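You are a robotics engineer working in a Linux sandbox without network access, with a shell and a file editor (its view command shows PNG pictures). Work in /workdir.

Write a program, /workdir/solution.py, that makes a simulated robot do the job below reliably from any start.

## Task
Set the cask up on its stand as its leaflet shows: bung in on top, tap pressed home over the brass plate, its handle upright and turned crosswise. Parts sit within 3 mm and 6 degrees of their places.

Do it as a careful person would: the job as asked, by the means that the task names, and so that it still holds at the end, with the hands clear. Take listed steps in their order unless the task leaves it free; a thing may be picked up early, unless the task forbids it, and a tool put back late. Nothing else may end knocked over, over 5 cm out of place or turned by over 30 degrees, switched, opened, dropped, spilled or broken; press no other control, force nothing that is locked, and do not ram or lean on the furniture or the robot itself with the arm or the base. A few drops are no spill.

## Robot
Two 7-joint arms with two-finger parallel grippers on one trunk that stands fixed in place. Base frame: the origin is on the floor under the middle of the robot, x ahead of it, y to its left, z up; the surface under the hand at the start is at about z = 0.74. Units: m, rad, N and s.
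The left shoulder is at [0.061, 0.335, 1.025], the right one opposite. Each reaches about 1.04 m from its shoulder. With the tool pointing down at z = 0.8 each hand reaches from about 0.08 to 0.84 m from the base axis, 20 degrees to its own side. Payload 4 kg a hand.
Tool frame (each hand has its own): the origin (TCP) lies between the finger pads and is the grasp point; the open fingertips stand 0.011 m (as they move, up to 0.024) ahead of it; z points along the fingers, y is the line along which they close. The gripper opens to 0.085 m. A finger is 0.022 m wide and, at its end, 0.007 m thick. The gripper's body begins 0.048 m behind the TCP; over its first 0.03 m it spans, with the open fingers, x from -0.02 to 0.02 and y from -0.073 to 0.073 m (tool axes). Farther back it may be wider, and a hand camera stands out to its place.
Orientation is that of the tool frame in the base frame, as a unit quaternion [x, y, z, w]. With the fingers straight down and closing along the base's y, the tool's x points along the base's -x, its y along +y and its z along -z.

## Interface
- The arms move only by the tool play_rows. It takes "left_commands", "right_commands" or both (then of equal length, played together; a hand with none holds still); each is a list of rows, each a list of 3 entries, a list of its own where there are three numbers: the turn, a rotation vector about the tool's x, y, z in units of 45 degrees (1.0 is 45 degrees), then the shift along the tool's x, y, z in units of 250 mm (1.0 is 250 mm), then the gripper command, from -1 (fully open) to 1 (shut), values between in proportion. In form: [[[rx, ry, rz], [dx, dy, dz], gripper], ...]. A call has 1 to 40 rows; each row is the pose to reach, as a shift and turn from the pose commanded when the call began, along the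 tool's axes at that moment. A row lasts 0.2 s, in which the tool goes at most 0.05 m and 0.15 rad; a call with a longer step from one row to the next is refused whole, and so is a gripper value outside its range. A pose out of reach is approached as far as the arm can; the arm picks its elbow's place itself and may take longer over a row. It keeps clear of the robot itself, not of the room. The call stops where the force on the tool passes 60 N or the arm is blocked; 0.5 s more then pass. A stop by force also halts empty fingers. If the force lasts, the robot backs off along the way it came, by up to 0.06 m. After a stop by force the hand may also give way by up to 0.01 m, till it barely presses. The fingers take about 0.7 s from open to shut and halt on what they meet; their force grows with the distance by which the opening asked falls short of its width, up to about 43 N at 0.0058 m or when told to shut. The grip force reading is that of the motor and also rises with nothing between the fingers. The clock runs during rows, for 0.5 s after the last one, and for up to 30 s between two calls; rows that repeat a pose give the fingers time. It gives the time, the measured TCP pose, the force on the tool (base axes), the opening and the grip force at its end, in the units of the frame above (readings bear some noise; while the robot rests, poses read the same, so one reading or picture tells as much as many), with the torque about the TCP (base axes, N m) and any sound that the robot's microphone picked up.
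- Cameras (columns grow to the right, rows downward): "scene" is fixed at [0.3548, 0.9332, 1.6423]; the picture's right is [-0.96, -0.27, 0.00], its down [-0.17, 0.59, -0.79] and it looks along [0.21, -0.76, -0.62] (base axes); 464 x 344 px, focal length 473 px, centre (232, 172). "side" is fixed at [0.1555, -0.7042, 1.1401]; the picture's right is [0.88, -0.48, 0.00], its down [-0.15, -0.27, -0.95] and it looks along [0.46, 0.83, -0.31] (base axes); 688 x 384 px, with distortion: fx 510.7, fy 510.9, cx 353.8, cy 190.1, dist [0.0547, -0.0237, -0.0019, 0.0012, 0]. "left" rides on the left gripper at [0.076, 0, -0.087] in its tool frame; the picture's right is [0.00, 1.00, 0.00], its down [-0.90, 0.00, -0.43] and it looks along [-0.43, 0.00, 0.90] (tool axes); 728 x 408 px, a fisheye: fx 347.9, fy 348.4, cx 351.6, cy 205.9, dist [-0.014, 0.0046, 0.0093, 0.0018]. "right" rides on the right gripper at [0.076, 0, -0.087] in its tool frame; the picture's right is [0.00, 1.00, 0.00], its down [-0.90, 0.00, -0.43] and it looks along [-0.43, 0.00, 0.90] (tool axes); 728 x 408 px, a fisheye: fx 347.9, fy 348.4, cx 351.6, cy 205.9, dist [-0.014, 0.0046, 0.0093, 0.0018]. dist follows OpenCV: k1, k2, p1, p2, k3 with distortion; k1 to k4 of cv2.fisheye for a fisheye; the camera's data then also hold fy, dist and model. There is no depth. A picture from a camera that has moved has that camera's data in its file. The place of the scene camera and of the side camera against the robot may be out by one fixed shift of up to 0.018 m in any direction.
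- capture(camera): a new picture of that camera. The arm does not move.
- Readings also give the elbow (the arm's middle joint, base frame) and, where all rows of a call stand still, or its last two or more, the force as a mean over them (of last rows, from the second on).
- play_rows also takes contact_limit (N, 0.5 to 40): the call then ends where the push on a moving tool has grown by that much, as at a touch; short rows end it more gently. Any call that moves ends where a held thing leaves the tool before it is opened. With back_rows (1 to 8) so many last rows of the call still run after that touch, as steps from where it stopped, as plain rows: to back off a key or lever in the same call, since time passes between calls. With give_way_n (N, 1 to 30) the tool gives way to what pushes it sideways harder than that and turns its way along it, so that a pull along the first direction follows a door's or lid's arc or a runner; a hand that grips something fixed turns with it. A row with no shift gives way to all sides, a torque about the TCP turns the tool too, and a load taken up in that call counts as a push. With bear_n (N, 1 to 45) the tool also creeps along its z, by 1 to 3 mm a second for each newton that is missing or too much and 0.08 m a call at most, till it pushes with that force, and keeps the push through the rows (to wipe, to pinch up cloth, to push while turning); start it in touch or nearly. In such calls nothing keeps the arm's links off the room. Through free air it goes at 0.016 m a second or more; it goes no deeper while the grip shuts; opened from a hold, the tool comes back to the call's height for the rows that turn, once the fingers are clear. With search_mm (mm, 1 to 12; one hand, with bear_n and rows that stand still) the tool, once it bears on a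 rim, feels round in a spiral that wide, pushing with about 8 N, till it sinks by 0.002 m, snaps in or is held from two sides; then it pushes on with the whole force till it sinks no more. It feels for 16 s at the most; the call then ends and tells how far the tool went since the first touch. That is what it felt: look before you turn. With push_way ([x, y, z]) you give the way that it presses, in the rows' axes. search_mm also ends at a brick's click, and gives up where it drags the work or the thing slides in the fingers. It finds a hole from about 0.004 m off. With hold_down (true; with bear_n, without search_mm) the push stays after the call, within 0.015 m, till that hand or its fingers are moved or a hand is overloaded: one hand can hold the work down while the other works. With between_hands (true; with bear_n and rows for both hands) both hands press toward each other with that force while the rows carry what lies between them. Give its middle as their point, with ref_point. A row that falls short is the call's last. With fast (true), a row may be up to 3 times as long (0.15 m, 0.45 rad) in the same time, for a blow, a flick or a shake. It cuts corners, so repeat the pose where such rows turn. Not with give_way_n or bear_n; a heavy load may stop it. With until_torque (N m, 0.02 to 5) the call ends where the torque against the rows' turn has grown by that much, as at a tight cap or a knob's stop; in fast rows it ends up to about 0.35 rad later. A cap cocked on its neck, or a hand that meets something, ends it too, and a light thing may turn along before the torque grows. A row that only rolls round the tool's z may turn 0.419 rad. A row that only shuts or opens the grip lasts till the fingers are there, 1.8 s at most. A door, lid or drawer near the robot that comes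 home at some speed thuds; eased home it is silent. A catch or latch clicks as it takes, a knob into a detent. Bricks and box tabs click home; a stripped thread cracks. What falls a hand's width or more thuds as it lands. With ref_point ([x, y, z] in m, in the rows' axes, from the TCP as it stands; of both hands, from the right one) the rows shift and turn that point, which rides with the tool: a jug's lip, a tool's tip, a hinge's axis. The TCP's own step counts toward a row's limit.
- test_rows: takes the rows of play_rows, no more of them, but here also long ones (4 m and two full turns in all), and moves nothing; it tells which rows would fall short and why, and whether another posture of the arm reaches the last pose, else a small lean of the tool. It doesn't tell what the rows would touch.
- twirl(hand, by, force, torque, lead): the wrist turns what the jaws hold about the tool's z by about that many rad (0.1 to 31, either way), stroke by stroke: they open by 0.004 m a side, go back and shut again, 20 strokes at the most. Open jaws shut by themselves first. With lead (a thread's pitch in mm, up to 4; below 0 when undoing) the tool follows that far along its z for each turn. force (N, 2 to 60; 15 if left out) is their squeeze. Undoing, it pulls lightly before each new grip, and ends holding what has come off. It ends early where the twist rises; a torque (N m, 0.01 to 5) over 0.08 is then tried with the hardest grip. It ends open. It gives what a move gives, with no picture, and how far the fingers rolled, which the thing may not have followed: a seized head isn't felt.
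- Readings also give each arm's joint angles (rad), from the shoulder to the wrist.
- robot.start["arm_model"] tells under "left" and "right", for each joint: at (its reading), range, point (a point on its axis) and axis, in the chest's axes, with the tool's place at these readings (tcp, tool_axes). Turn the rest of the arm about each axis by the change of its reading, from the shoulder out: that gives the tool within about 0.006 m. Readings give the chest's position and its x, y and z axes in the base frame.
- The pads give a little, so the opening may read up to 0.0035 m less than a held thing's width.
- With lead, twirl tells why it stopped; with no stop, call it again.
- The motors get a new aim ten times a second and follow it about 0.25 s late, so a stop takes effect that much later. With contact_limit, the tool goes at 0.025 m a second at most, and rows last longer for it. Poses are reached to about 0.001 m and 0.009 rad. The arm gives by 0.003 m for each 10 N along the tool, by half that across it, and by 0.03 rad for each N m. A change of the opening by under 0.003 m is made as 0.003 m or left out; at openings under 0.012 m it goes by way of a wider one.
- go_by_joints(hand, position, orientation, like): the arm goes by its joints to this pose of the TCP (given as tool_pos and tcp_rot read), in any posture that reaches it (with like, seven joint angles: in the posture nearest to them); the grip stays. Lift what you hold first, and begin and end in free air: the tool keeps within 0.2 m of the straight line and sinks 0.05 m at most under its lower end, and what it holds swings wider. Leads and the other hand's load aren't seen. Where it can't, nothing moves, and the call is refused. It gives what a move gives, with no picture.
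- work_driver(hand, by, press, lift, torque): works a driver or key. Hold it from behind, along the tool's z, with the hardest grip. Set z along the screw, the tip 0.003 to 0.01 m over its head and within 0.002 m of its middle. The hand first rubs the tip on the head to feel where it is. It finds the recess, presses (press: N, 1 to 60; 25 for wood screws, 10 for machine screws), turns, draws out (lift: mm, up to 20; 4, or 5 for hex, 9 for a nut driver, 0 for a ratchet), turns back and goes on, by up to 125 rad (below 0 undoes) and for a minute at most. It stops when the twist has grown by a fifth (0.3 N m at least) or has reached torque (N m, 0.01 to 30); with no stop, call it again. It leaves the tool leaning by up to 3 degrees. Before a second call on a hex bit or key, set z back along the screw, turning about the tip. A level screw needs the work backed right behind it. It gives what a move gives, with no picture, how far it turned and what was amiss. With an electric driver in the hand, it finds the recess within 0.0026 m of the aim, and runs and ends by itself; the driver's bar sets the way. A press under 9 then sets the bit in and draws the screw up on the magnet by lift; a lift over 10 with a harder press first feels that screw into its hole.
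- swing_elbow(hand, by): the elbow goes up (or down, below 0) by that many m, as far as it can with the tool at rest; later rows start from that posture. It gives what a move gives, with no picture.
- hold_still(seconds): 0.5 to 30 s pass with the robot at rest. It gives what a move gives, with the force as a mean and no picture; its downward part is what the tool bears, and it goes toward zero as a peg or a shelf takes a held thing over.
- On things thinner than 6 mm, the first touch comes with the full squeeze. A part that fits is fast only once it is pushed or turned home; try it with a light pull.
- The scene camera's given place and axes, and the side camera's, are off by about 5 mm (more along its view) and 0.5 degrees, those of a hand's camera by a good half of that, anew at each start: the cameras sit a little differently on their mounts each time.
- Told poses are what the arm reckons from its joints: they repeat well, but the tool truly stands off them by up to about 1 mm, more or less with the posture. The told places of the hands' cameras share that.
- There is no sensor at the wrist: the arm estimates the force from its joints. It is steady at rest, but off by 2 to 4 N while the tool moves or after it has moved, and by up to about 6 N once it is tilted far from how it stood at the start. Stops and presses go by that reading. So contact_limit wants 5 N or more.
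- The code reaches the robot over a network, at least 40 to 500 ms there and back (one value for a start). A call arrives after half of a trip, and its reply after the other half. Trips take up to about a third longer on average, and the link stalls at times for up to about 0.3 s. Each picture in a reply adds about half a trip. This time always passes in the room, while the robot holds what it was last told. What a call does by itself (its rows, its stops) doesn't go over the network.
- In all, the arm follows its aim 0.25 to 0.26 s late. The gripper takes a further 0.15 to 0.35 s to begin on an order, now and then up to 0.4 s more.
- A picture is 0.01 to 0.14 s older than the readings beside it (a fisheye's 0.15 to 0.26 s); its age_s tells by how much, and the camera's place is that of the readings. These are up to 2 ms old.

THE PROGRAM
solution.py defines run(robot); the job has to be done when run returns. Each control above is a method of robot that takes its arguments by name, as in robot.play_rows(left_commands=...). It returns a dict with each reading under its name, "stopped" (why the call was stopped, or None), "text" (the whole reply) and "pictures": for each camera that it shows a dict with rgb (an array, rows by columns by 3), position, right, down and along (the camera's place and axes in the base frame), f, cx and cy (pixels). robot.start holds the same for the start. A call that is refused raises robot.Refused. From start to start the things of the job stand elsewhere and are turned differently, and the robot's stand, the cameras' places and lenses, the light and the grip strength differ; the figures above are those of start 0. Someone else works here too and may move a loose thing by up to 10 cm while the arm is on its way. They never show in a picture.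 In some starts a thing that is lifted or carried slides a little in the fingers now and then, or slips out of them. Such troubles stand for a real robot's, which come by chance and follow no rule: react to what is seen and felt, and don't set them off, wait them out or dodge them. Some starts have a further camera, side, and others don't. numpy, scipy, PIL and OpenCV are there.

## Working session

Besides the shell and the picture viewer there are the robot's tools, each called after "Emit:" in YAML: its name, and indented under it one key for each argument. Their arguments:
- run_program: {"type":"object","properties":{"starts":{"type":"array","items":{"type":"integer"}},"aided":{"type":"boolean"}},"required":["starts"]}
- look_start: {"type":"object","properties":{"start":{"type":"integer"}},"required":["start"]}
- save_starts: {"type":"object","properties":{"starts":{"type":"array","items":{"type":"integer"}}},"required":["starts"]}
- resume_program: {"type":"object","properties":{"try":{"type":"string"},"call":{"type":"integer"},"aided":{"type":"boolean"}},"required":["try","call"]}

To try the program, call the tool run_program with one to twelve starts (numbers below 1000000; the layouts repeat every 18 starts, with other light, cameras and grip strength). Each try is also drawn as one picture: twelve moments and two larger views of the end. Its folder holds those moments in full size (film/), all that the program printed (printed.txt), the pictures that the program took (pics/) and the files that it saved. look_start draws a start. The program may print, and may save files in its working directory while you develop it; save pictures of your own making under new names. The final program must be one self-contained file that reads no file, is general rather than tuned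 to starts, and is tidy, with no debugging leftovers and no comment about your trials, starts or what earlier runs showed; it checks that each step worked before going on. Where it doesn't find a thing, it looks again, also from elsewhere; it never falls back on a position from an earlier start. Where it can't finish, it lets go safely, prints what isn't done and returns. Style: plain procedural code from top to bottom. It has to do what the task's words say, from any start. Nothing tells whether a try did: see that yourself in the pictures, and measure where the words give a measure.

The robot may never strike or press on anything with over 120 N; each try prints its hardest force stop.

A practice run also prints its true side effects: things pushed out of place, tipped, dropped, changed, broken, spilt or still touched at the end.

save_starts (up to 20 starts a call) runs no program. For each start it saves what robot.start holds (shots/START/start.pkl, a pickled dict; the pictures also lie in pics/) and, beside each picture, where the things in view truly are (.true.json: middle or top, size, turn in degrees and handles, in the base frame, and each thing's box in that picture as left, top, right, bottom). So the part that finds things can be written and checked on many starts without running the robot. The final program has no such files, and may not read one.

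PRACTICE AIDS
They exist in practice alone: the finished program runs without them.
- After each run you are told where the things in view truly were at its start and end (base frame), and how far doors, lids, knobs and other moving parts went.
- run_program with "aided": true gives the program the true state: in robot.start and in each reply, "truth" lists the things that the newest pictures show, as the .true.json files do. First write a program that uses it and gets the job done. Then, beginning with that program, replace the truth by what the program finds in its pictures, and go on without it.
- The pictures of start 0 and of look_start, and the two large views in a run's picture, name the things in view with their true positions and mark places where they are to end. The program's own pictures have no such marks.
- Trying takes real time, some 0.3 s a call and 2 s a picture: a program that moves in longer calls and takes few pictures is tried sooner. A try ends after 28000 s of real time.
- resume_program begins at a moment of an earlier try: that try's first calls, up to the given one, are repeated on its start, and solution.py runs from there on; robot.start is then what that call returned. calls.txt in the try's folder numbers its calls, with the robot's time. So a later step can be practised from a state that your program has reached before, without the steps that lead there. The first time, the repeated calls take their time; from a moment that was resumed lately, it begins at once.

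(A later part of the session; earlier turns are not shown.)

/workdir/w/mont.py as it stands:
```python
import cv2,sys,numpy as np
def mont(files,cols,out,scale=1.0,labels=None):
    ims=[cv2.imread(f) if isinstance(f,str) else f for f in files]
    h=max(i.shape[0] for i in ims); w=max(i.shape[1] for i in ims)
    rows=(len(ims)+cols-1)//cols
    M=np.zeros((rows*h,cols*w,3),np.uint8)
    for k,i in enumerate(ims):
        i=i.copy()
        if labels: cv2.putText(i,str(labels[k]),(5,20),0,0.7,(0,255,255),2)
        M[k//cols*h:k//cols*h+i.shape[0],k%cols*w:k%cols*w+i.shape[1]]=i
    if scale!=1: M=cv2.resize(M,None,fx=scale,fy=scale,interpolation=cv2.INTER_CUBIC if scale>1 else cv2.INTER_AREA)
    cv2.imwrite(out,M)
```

View /workdir/w/m1.png

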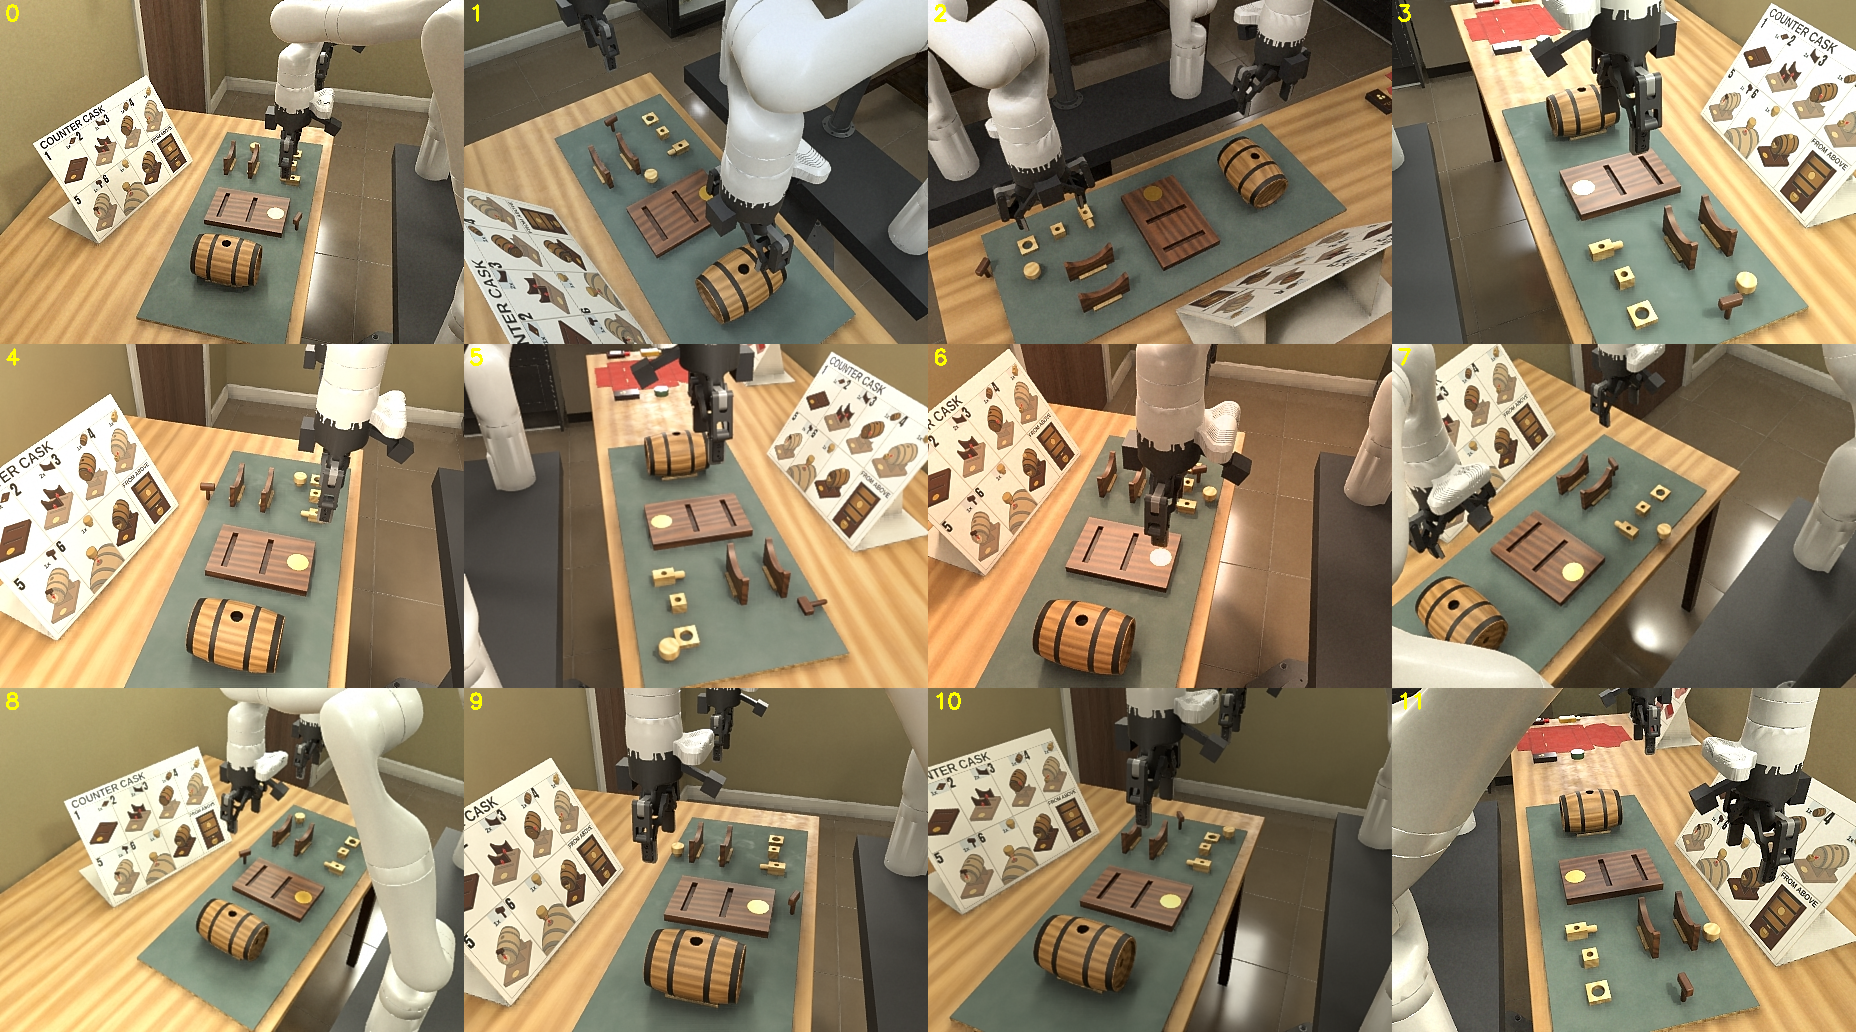

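View /workdir/w/m2.png

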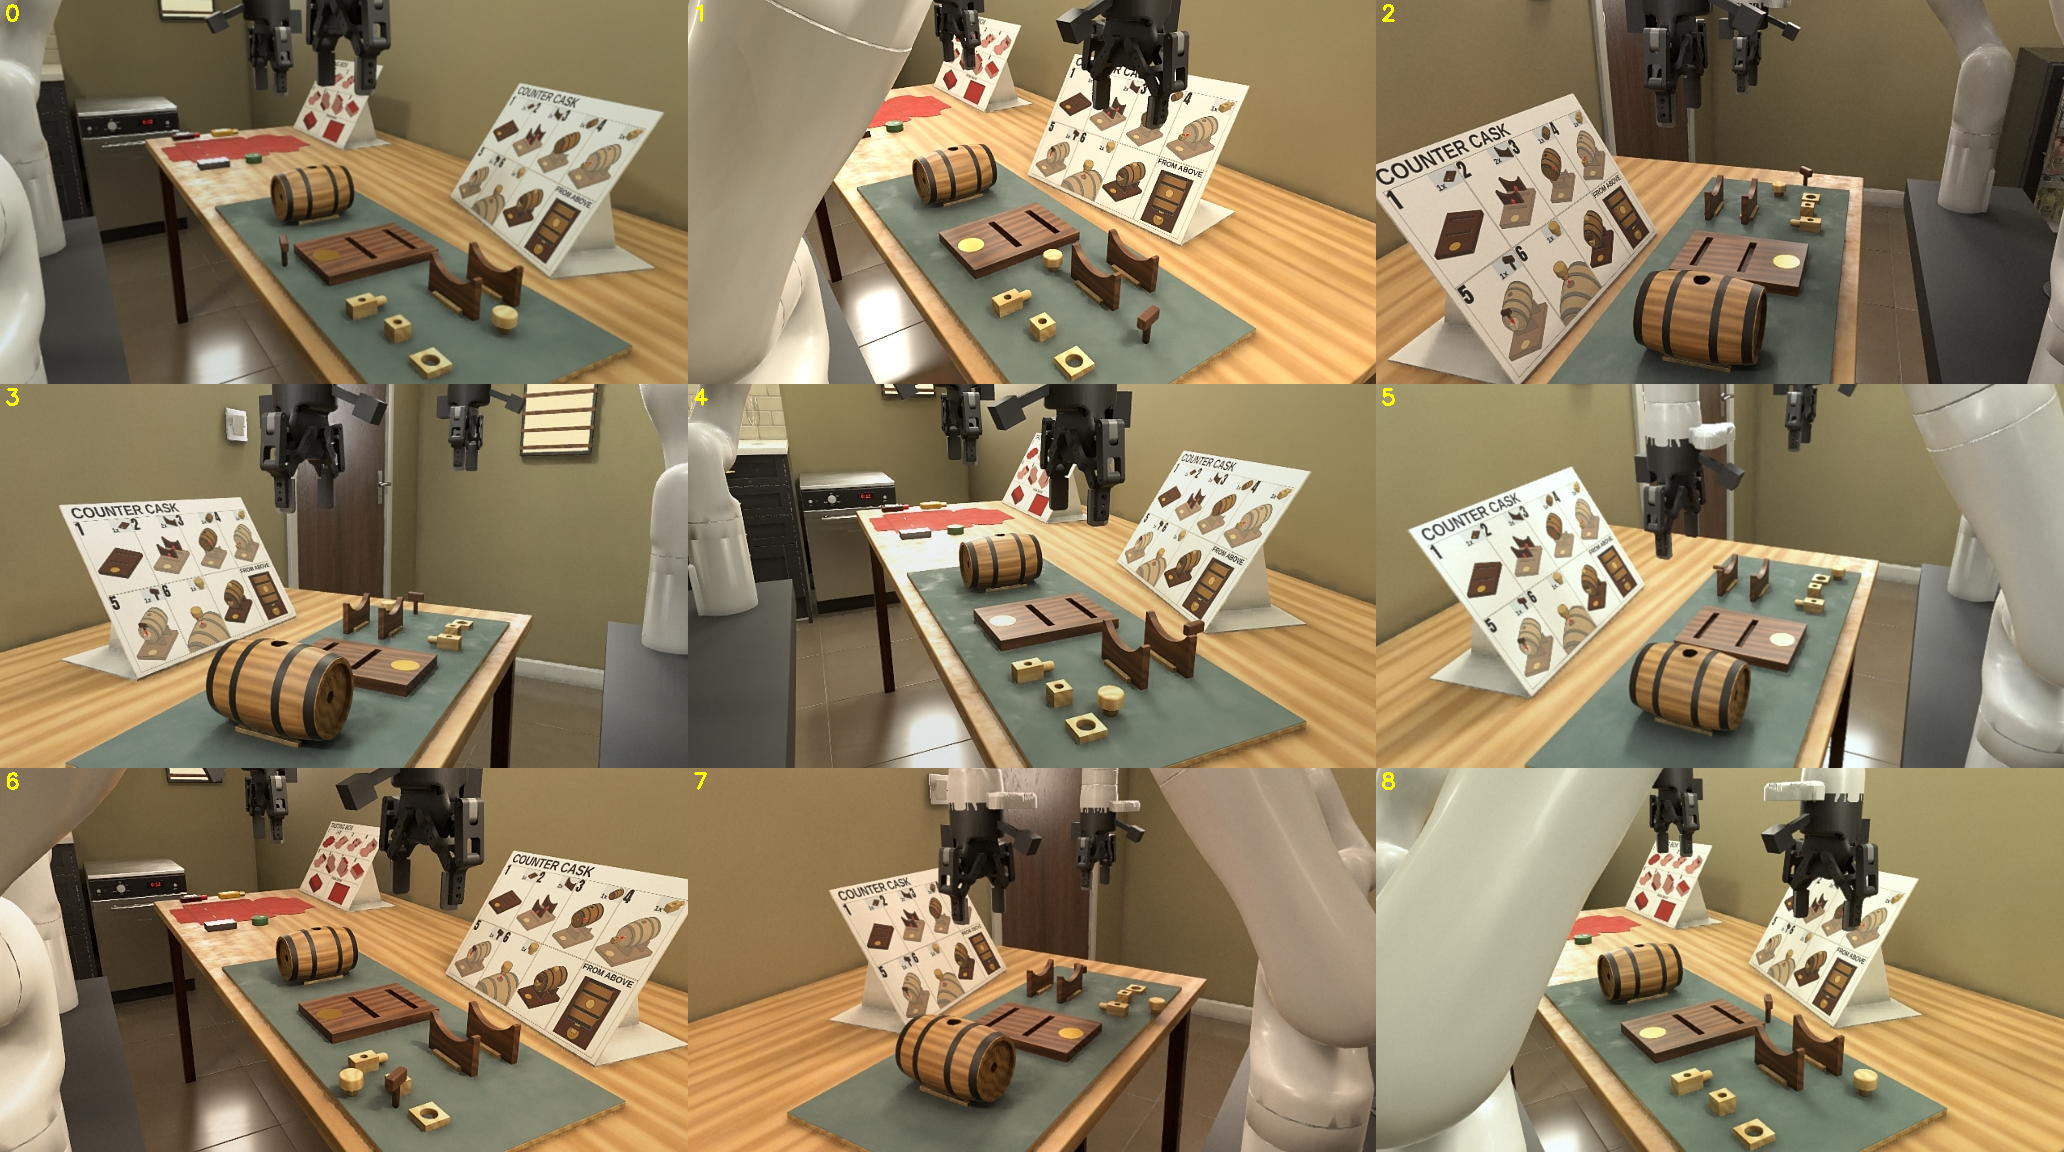

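```bash
cd /workdir; cat > w/base.py <<'E'
import numpy as np, cv2, pickle
from scipy.spatial.transform import Rotation as Rot
A=np.array
DOWN=A([[-1.,0,0],[0,1,0],[0,0,-1]])
S={}
def rz(d): return Rot.from_euler('z',d,degrees=True).as_matrix()
def ry(d): return Rot.from_euler('y',d,degrees=True).as_matrix()
def rx(d): return Rot.from_euler('x',d,degrees=True).as_matrix()
def init(robot):
    S['robot']=robot; S['r']=robot.start; S['g']={h:1-2*min(0.085,robot.start[h+'_width'])/0.085 for h in('left','right')}
    S['n']=0
def pose(h):
    r=S['r']; return A(r[h+'_tool_pos']),Rot.from_quat(r[h+'_tcp_rot']).as_matrix()
def rows_to(h,p,R,g,n=None,step=0.04,astep=0.13):
    p0,R0=pose(h)
    d=R0.T@(A(p)-p0); w=Rot.from_matrix(R0.T@R).as_rotvec()
    if n is None: n=max(1,int(np.ceil(max(np.linalg.norm(d)/step,np.linalg.norm(w)/astep))))
    return [[(w*k/n/(np.pi/4)).tolist(),(d*k/n/0.25).tolist(),float(g)] for k in range(1,n+1)]
def show(tag=''):
    r=S['r']
    print(tag,'t=%.1f'%r['clock'],'stop:',r['stopped'],*['| %s p%s F%s T%s w%.4f g%.0f'%(h[0],r[h+'_tool_pos'],r[h+'_wrist_force'],r[h+'_ft_torque'],r[h+'_width'],r[h+'_gripper_force']) for h in('left','right')])
def play(**kw):
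    S['r']=S['robot'].play_rows(**kw); return S['r']
def move(h,p,R=None,g=None,step=0.04,astep=0.13,hold=0,**kw):
    if R is None: R=pose(h)[1]
    if g is not None: S['g'][h]=g
    rows=rows_to(h,p,R,S['g'][h],step=step,astep=astep)
    rows+= [rows[-1]]*hold
    return play(**{h+'_commands':rows},**kw)
def gw(w): return float(np.clip(1-2*w/0.085,-1,1))
def grip(h,w,n=4):
    S['g'][h]=gw(w)
    return play(**{h+'_commands':[[[0,0,0],[0,0,0],S['g'][h]]]*n})
def snap(cam,name):
    r=S['robot'].capture(camera=cam); p=r['pictures'][cam]
    pickle.dump({'pic':p,'r':{k:v for k,v in r.items() if k!='pictures'}},open(name+'.pkl','wb'))
    cv2.imwrite(name+'.png',p['rgb'][:,:,::-1])
    return r
CAMP=A([0.076,0,-0.087]); CAMZ=A([-0.43,0,0.9])/np.hypot(.43,.9)
def view_pose(target,R,dist):
    return A(target)-R@(CAMZ*dist+CAMP)
E
cat > w/e1.py <<'E'
def run(robot):
    init(robot)
    print(robot.start.get('truth'))
    T={}
    for t in robot.start['truth']: T.setdefault(t['name'],[]).append(t)
    B=A(T['cask plinth'][0]['centre'])
    L=A(T['cask leaflet'][0]['centre'])
    R=ry(-35)@DOWN
    move('left',[0.45,0.35,1.05],DOWN); show()
    for i,(dy,dz,dist) in enumerate([(0,0,0.3),(0.1,0.05,0.2),(0.1,-0.03,0.2),(-0.1,0.05,0.2),(-0.1,-0.03,0.2)]):
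        p=view_pose(L+[-0.02+dz*0.6,dy,dz],R,dist); p[2]=max(p[2],0.9)
        move('right',p,R); show('leaf'); r=snap('right','leaf%d'%i)
    print(r['text'])
    move('right',[B[0],B[1]-0.2,1.0],DOWN)
    for nm,key,k in(('plinth','cask plinth',0),('tap','wooden cask tap',0),('bung','wooden bung',0),('handle','tap handle',0),('cradle','cask cradle',0)):
        c=A(T[key][k]['centre'])
        move('right',[c[0],c[1],0.87],DOWN); show(nm); snap('right',nm+'0')
    move('right',[B[0],B[1]-0.25,1.0],DOWN)
    c=A(T['small oak cask'][0]['centre'])
    move('left',c+[0,0,0.15],DOWN); show(); snap('left','cask0')
    R=ry(-45)@DOWN
    move('left',c+[-0.13,0,0.1],R); show(); snap('left','cask1')
    R=ry(-60)@DOWN
    move('left',c+[-0.13,0,0.05],R); show(); snap('left','cask2')
    move('left',c+[-0.05,0,0.2],DOWN); show()
E
cat w/base.py w/e1.py > solution.py
```

```text
(no output)
```

Emit:
run_program:
  starts: [7]
  aided: true

```text
start 7: the program ran to its end; ended at 35 s after 30 calls; force stops 0; side effects: none; picture: runs/002_start7/film.png
truly, at the start (base frame, m): cask cradle middle [0.539, -0.15, 0.781], turned -90.0 degrees; cask cradle middle [0.614, -0.15, 0.781], turned -90.0 degrees; small oak cask middle [0.509, 0.27, 0.803], turned -90.0 degrees; tap handle middle [0.554, -0.23, 0.775], turned 157.0 degrees; wooden bung middle [0.345, -0.153, 0.765], turned 37.0 degrees; wooden cask tap middle [0.42, -0.11, 0.761], turned -90.0 degrees; cask plinth middle [0.509, 0.05, 0.759], turned -90.0 degrees; cask work board middle [0.509, 0.05, 0.756], turned -90.0 degrees; cask leaflet middle [0.842, -0.033, 0.873], turned -81.0 degrees
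truly, at the end (base frame, m): cask cradle middle [0.539, -0.15, 0.781], turned -90.0 degrees; cask cradle middle [0.614, -0.15, 0.781], turned -90.0 degrees; small oak cask middle [0.509, 0.27, 0.803], turned -90.0 degrees; tap handle middle [0.554, -0.23, 0.775], turned 157.0 degrees; wooden bung middle [0.345, -0.153, 0.765], turned 37.0 degrees; wooden cask tap middle [0.42, -0.11, 0.761], turned -90.0 degrees; cask plinth middle [0.509, 0.05, 0.759], turned -90.0 degrees; cask work board middle [0.509, 0.05, 0.756], turned -90.0 degrees; cask leaflet middle [0.842, -0.033, 0.873], turned -81.0 degrees
98] F[-1.0, 0.3, 0.7] T[0.04, -0.21, 0.06] w0.0852 g0 | r p[0.6729, -0.0351, 0.9935] F[0.1, 1.1, -1.4] T[-0.18, 0.08, 0.1] w0.0852 g0
leaf t=6.4 stop: None | l p[0.4494, 0.3496, 1.0498] F[0.6, 0.5, 0.9] T[-0.01, 0.1, 0.01] w0.0852 g0 | r p[0.7899, 0.0685, 0.9942] F[1.3, -0.6, 0.1] T[0.02, 0.23, 0.2] w0.0852 g0
leaf t=8.4 stop: None | l p[0.4493, 0.3496, 1.0499] F[0.3, 0.2, 1.0] T[0.02, 0.07, 0.01] w0.0852 g0 | r p[0.742, 0.0684, 0.9126] F[-0.5, -0.1, -0.9] T[-0.08, 0.18, 0.32] w0.0852 g0
leaf t=10.4 stop: None | l p[0.4494, 0.3495, 1.0498] F[0.4, -0.5, 2.7] T[0.14, 0.12, 0.0] w0.0852 g0 | r p[0.7908, -0.1344, 0.994] F[-0.6, 0.2, -1.9] T[-0.1, -0.07, 0.11] w0.0852 g0
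leaf t=12.3 stop: None | l p[0.4494, 0.3496, 1.0499] F[0.5, -0.3, 2.8] T[0.13, 0.14, 0.0] w0.0852 g0 | r p[0.743, -0.1332, 0.9132] F[1.5, 0.6, -1.9] T[-0.15, 0.21, 0.25] w0.0852 g0
taken
plinth t=16.2 stop: None | l p[0.4496, 0.3497, 1.0498] F[-0.9, -0.6, -0.5] T[0.22, -0.06, -0.01] w0.0852 g0 | r p[0.5079, 0.0502, 0.8688] F[0.6, -2.3, -0.9] T[0.19, 0.14, 0.12] w0.0852 g0
tap t=18.0 stop: None | l p[0.4497, 0.3496, 1.0497] F[-1.4, 1.5, 1.2] T[-0.12, -0.04, 0.03] w0.0852 g0 | r p[0.4195, -0.1109, 0.8704] F[1.4, 0.3, -1.8] T[-0.02, 0.21, 0.11] w0.0852 g0
bung t=19.2 stop: None | l p[0.4498, 0.3497, 1.0497] F[-1.0, -0.1, 0.8] T[0.18, 0.0, 0.03] w0.0852 g0 | r p[0.3451, -0.1528, 0.8698] F[1.4, -1.1, -1.1] T[0.18, 0.28, 0.1] w0.0852 g0
handle t=21.8 stop: None | l p[0.4497, 0.3498, 1.0497] F[-0.5, 1.9, 0.4] T[-0.06, -0.01, -0.01] w0.0852 g0 | r p[0.5533, -0.2295, 0.8697] F[0.9, -1.4, -1.8] T[0.12, 0.12, 0.2] w0.0852 g0
cradle t=23.8 stop: None | l p[0.4497, 0.3497, 1.0498] F[-0.4, 1.9, 0.5] T[-0.09, 0.01, -0.01] w0.0852 g0 | r p[0.5398, -0.1504, 0.8702] F[1.5, 0.1, -2.2] T[-0.17, 0.2, 0.15] w0.0852 g0
 t=27.7 stop: None | l p[0.5091, 0.2699, 0.953] F[-0.7, 1.9, 0.6] T[-0.2, -0.02, 0.12] w0.0852 g0 | r p[0.5091, -0.1997, 0.9991] F[1.0, -0.9, -2.1] T[0.13, 0.19, 0.19] w0.0852 g0
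 t=30.6 stop: None | l p[0.4105, 0.2696, 0.9154] F[0.1, -0.3, 1.2] T[0.1, 0.11, -0.14] w0.0852 g0 | r p[0.5091, -0.1997, 0.999] F[0.3, 0.1, -1.2] T[0.0, 0.18, 0.1] w0.0852 g0
 t=31.4 stop: None | l p[0.4105, 0.2696, 0.9153] F[0.3, -0.4, 1.0] T[0.12, 0.11, -0.13] w0.0852 g0 | r p[0.5091, -0.1997, 0.999] F[0.4, 0.0, -1.2] T[0.01, 0.19, 0.1] w0.0852 g0
 t=35.4 stop: None | l p[0.4582, 0.2704, 1.0026] F[0.2, 1.3, -1.0] T[-0.14, 0.15, -0.01] w0.0852 g0 | r p[0.5091, -0.1996, 0.9991] F[0.9, -0.6, -2.8] T[0.0, 0.33, 0.18] w0.0852 g0
```

```bash
cd /workdir; ls runs/002_start7 runs/002_start7/*/; cat runs/002_start7/calls.txt | head -50; cat runs/002_start7/printed.txt | cut -c1-300 | head -5
```

```text
runs/002_start7:
bung0.pkl
bung0.png
calls.txt
cask0.pkl
cask0.png
cask1.pkl
cask1.png
cask2.pkl
cask2.png
cradle0.pkl
cradle0.png
film
film.png
handle0.pkl
handle0.png
leaf0.pkl
leaf0.png
leaf1.pkl
leaf1.png
leaf2.pkl
leaf2.png
leaf3.pkl
leaf3.png
leaf4.pkl
leaf4.png
pics
plinth0.pkl
plinth0.png
printed.txt
solution.py
tap0.pkl
tap0.png

runs/002_start7/film/:
00_0s.png
01_6s.png
02_6s.png
03_12s.png
04_12s.png
05_18s.png
06_18s.png
07_24s.png
08_24s.png
09_31s.png
10_31s.png
11_35s.png

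runs/002_start7/pics/:
000_left.json
000_left.png
000_right.json
000_right.png
000_scene.json
000_scene.png
000_side.json
000_side.png
003_right.json
003_right.png
006_right.json
006_right.png
008_right.json
008_right.png
010_right.json
010_right.png
013_right.json
013_right.png
016_right.json
016_right.png
019_right.json
019_right.png
021_right.json
021_right.png
023_right.json
023_right.png
026_right.json
026_right.png
029_left.json
029_left.png
032_left.json
032_left.png
034_left.json
034_left.png
1 1.5 s play_rows
2 4.0 s play_rows
3 4.0 s capture
4 6.4 s play_rows
5 6.4 s capture
6 8.4 s play_rows
7 8.4 s capture
8 10.4 s play_rows
9 10.4 s capture
10 12.3 s play_rows
11 12.4 s capture
12 14.4 s play_rows
13 16.2 s play_rows
14 16.3 s capture
15 18.0 s play_rows
16 18.1 s capture
17 19.2 s play_rows
18 19.3 s capture
19 21.8 s play_rows
20 21.9 s capture
21 23.8 s play_rows
22 23.9 s capture
23 26.2 s play_rows
24 27.7 s play_rows
25 27.7 s capture
26 30.6 s play_rows
27 30.6 s capture
28 31.4 s play_rows
29 31.5 s capture
30 35.4 s play_rows
[{'name': 'cask cradle', 'centre': [0.539, -0.15, 0.781], 'size': [0.1, 0.012, 0.062], 'yaw': -90.0, 'tilt': 0, 'foot_top_z': [0.75, 0.812]}, {'name': 'cask cradle', 'centre': [0.614, -0.15, 0.781], 'size': [0.1, 0.012, 0.062], 'yaw': -90.0, 'tilt': 0, 'foot_top_z': [0.75, 0.812]}, {'name': 'small o
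 t=1.5 stop: None | l p[0.4493, 0.3494, 1.0499] F[-0.1, -1.0, -0.6] T[0.36, -0.07, 0.03] w0.0852 g0 | r p[0.5058, -0.1978, 0.9987] F[1.3, -1.0, -0.4] T[0.12, 0.12, 0.16] w0.0852 g0
leaf t=4.0 stop: None | l p[0.4494, 0.3496, 1.0498] F[-1.0, 0.3, 0.7] T[0.04, -0.21, 0.06] w0.0852 g0 | r p[0.6729, -0.0351, 0.9935] F[0.1, 1.1, -1.4] T[-0.18, 0.08, 0.1] w0.0852 g0
leaf t=6.4 stop: None | l p[0.4494, 0.3496, 1.0498] F[0.6, 0.5, 0.9] T[-0.01, 0.1, 0.01] w0.0852 g0 | r p[0.7899, 0.0685, 0.9942] F[1.3, -0.6, 0.1] T[0.02, 0.23, 0.2] w0.0852 g0
leaf t=8.4 stop: None | l p[0.4493, 0.3496, 1.0499] F[0.3, 0.2, 1.0] T[0.02, 0.07, 0.01] w0.0852 g0 | r p[0.742, 0.0684, 0.9126] F[-0.5, -0.1, -0.9] T[-0.08, 0.18, 0.32] w0.0852 g0
```

```bash
cd /workdir; python3 -c "
import sys; sys.path.insert(0,'w')
from mont import *
d='runs/002_start7/'
mont([d+f'leaf{i}.png' for i in (1,3,2,4)],2,'w/m1.png',1.4)
mont([d+f'{i}.png' for i in ('plinth0','tap0','bung0','handle0','cradle0','cask0','cask1','leaf0')],2,'w/m2.png',1.2)
"
```

```text
(no output)
```

View /workdir/w/m1.png

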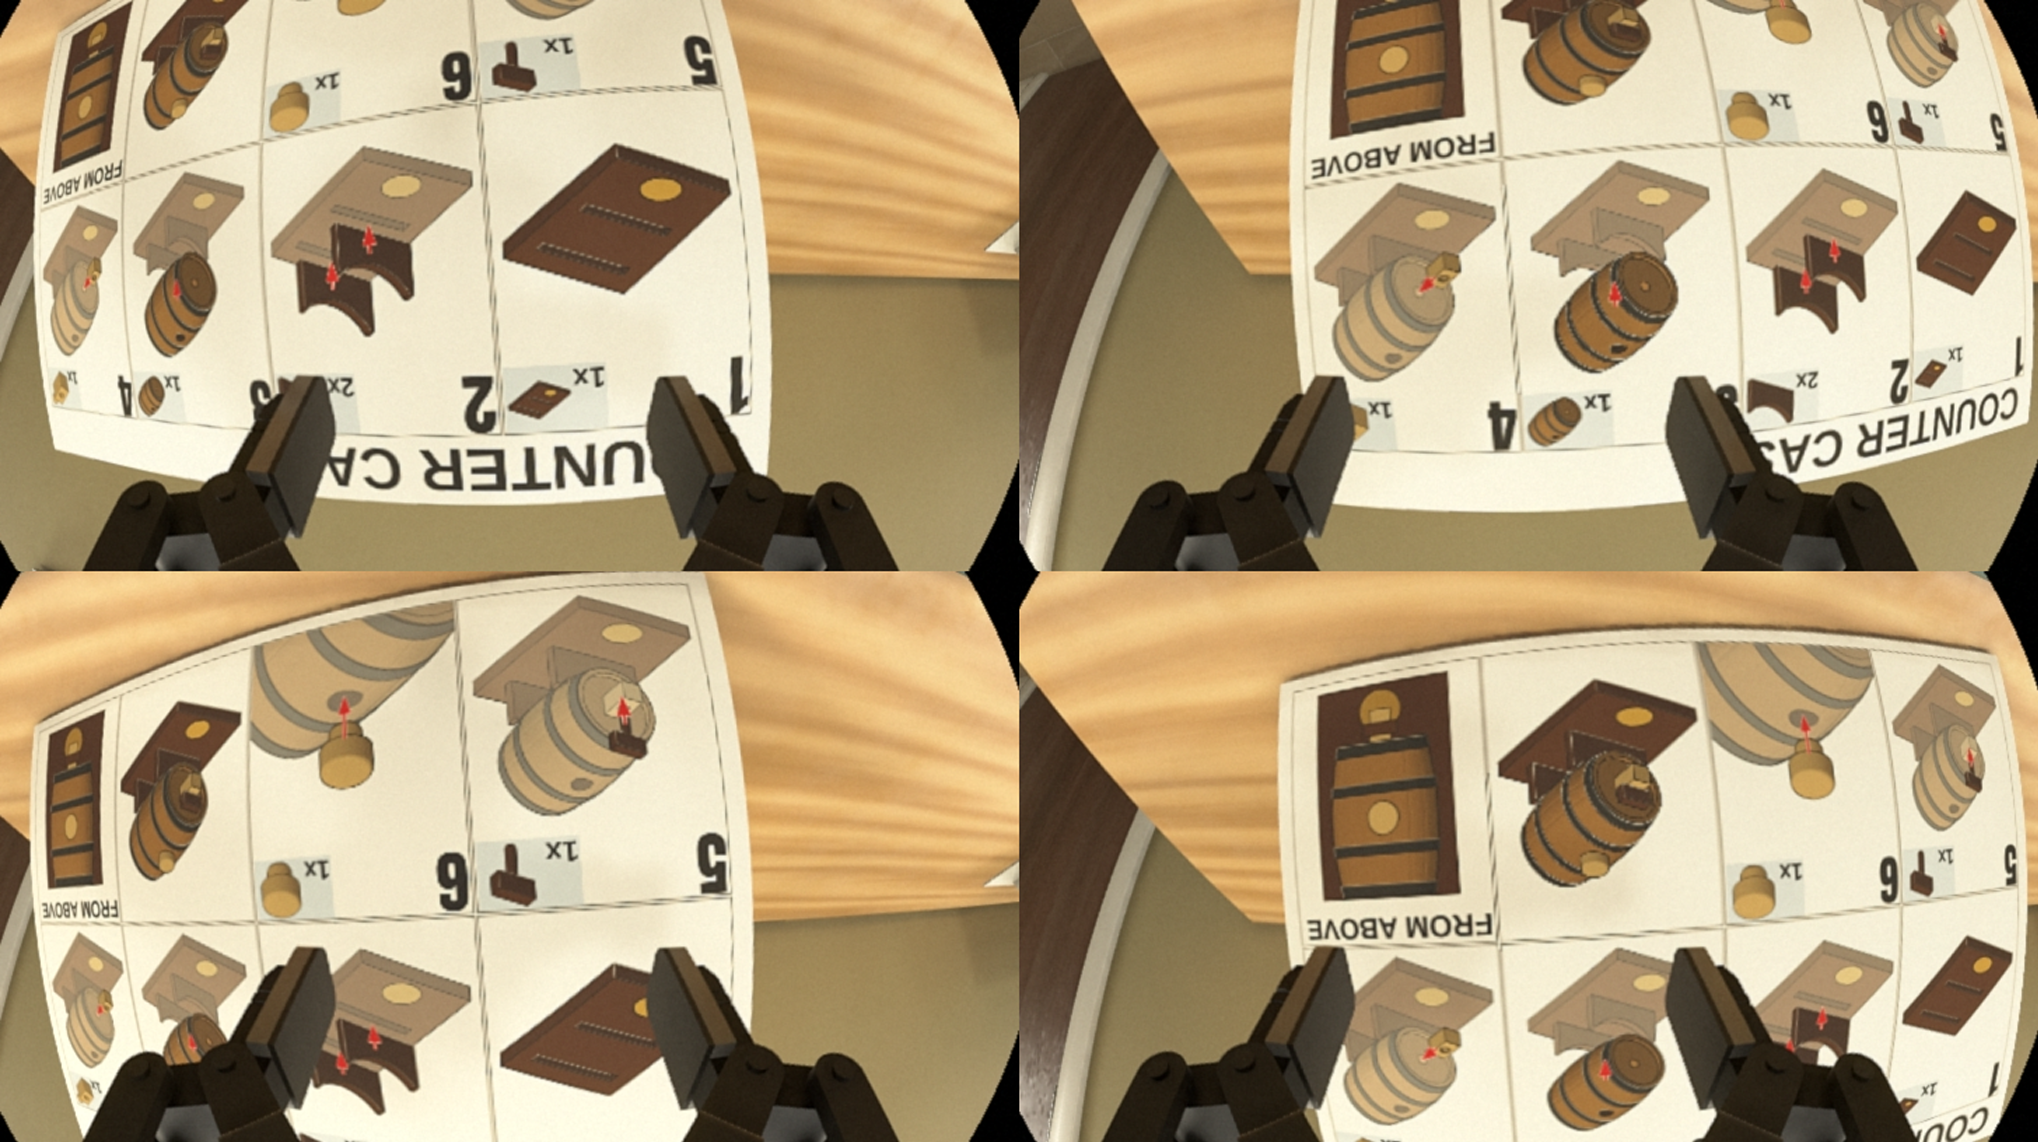

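View /workdir/w/m2.png

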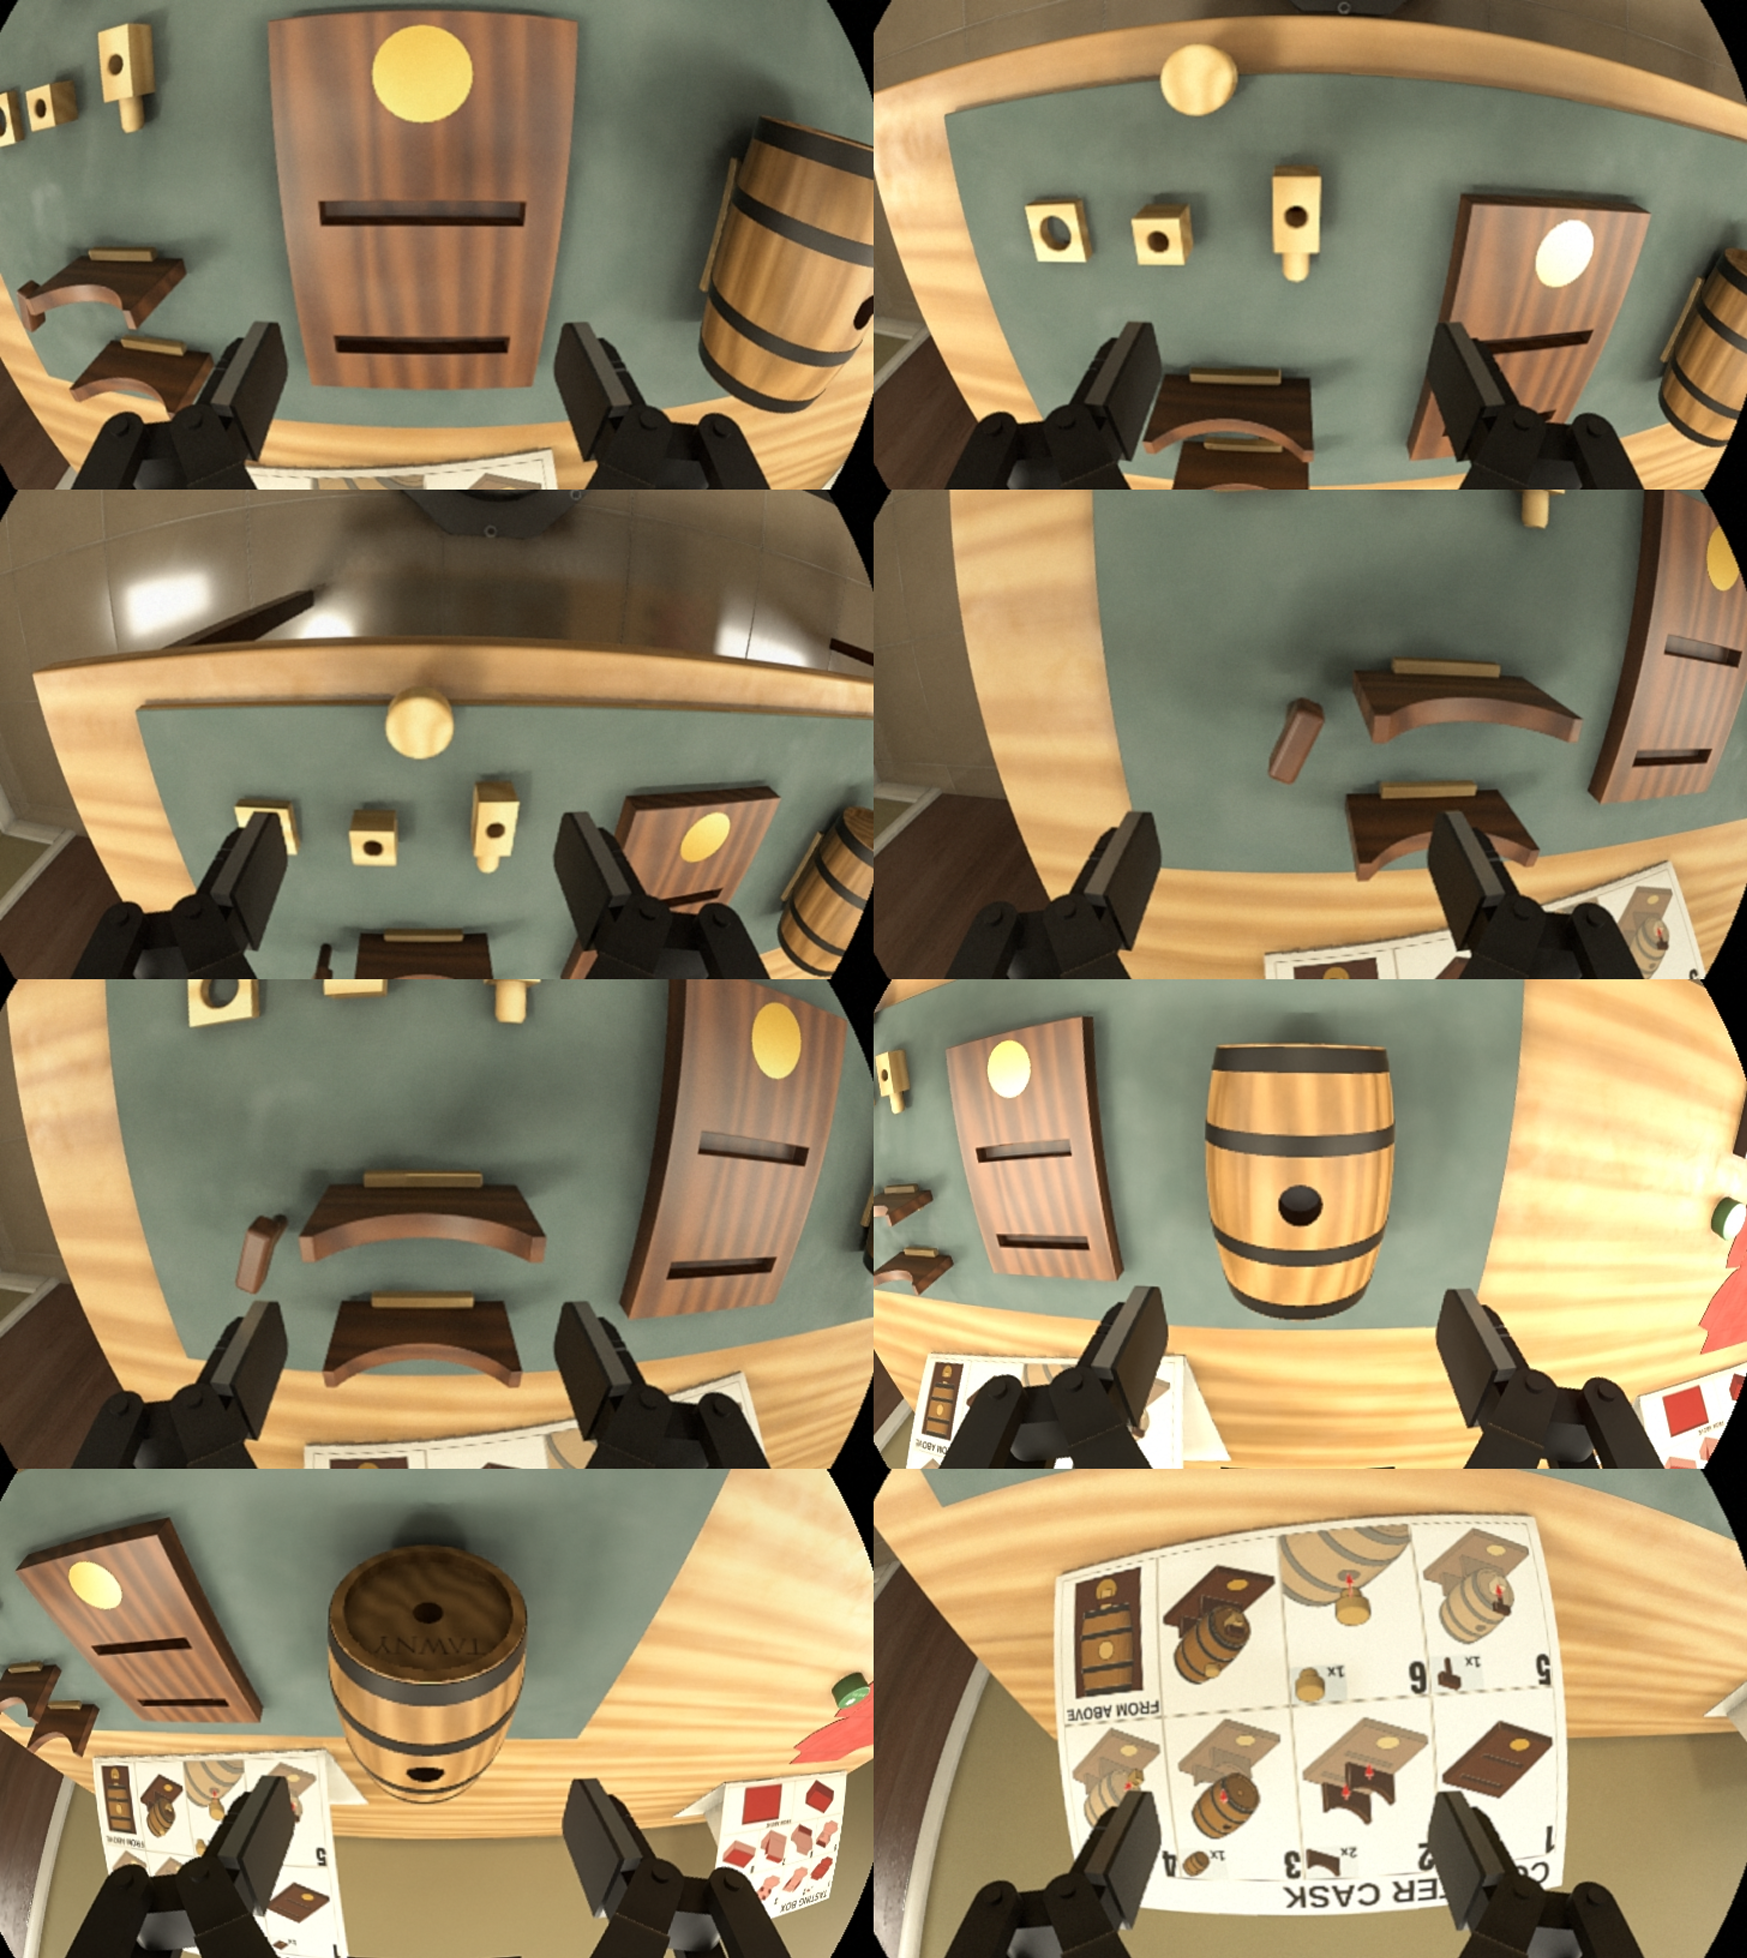

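```bash
cd /workdir; python3 -c "
import sys; sys.path.insert(0,'w')
from mont import *
d='runs/002_start7/'
a=cv2.imread(d+'leaf4.png')[50:280,180:520][::-1,::-1]
b=cv2.imread(d+'leaf2.png')[0:230,200:540][::-1,::-1]
c=cv2.imread(d+'leaf3.png')[100:330,190:530][::-1,::-1]
e=cv2.imread(d+'leaf1.png')[90:320,190:530][::-1,::-1]
mont([a,b,c,e],2,'w/m1.png',3)
"
```

```text
(no output)
```

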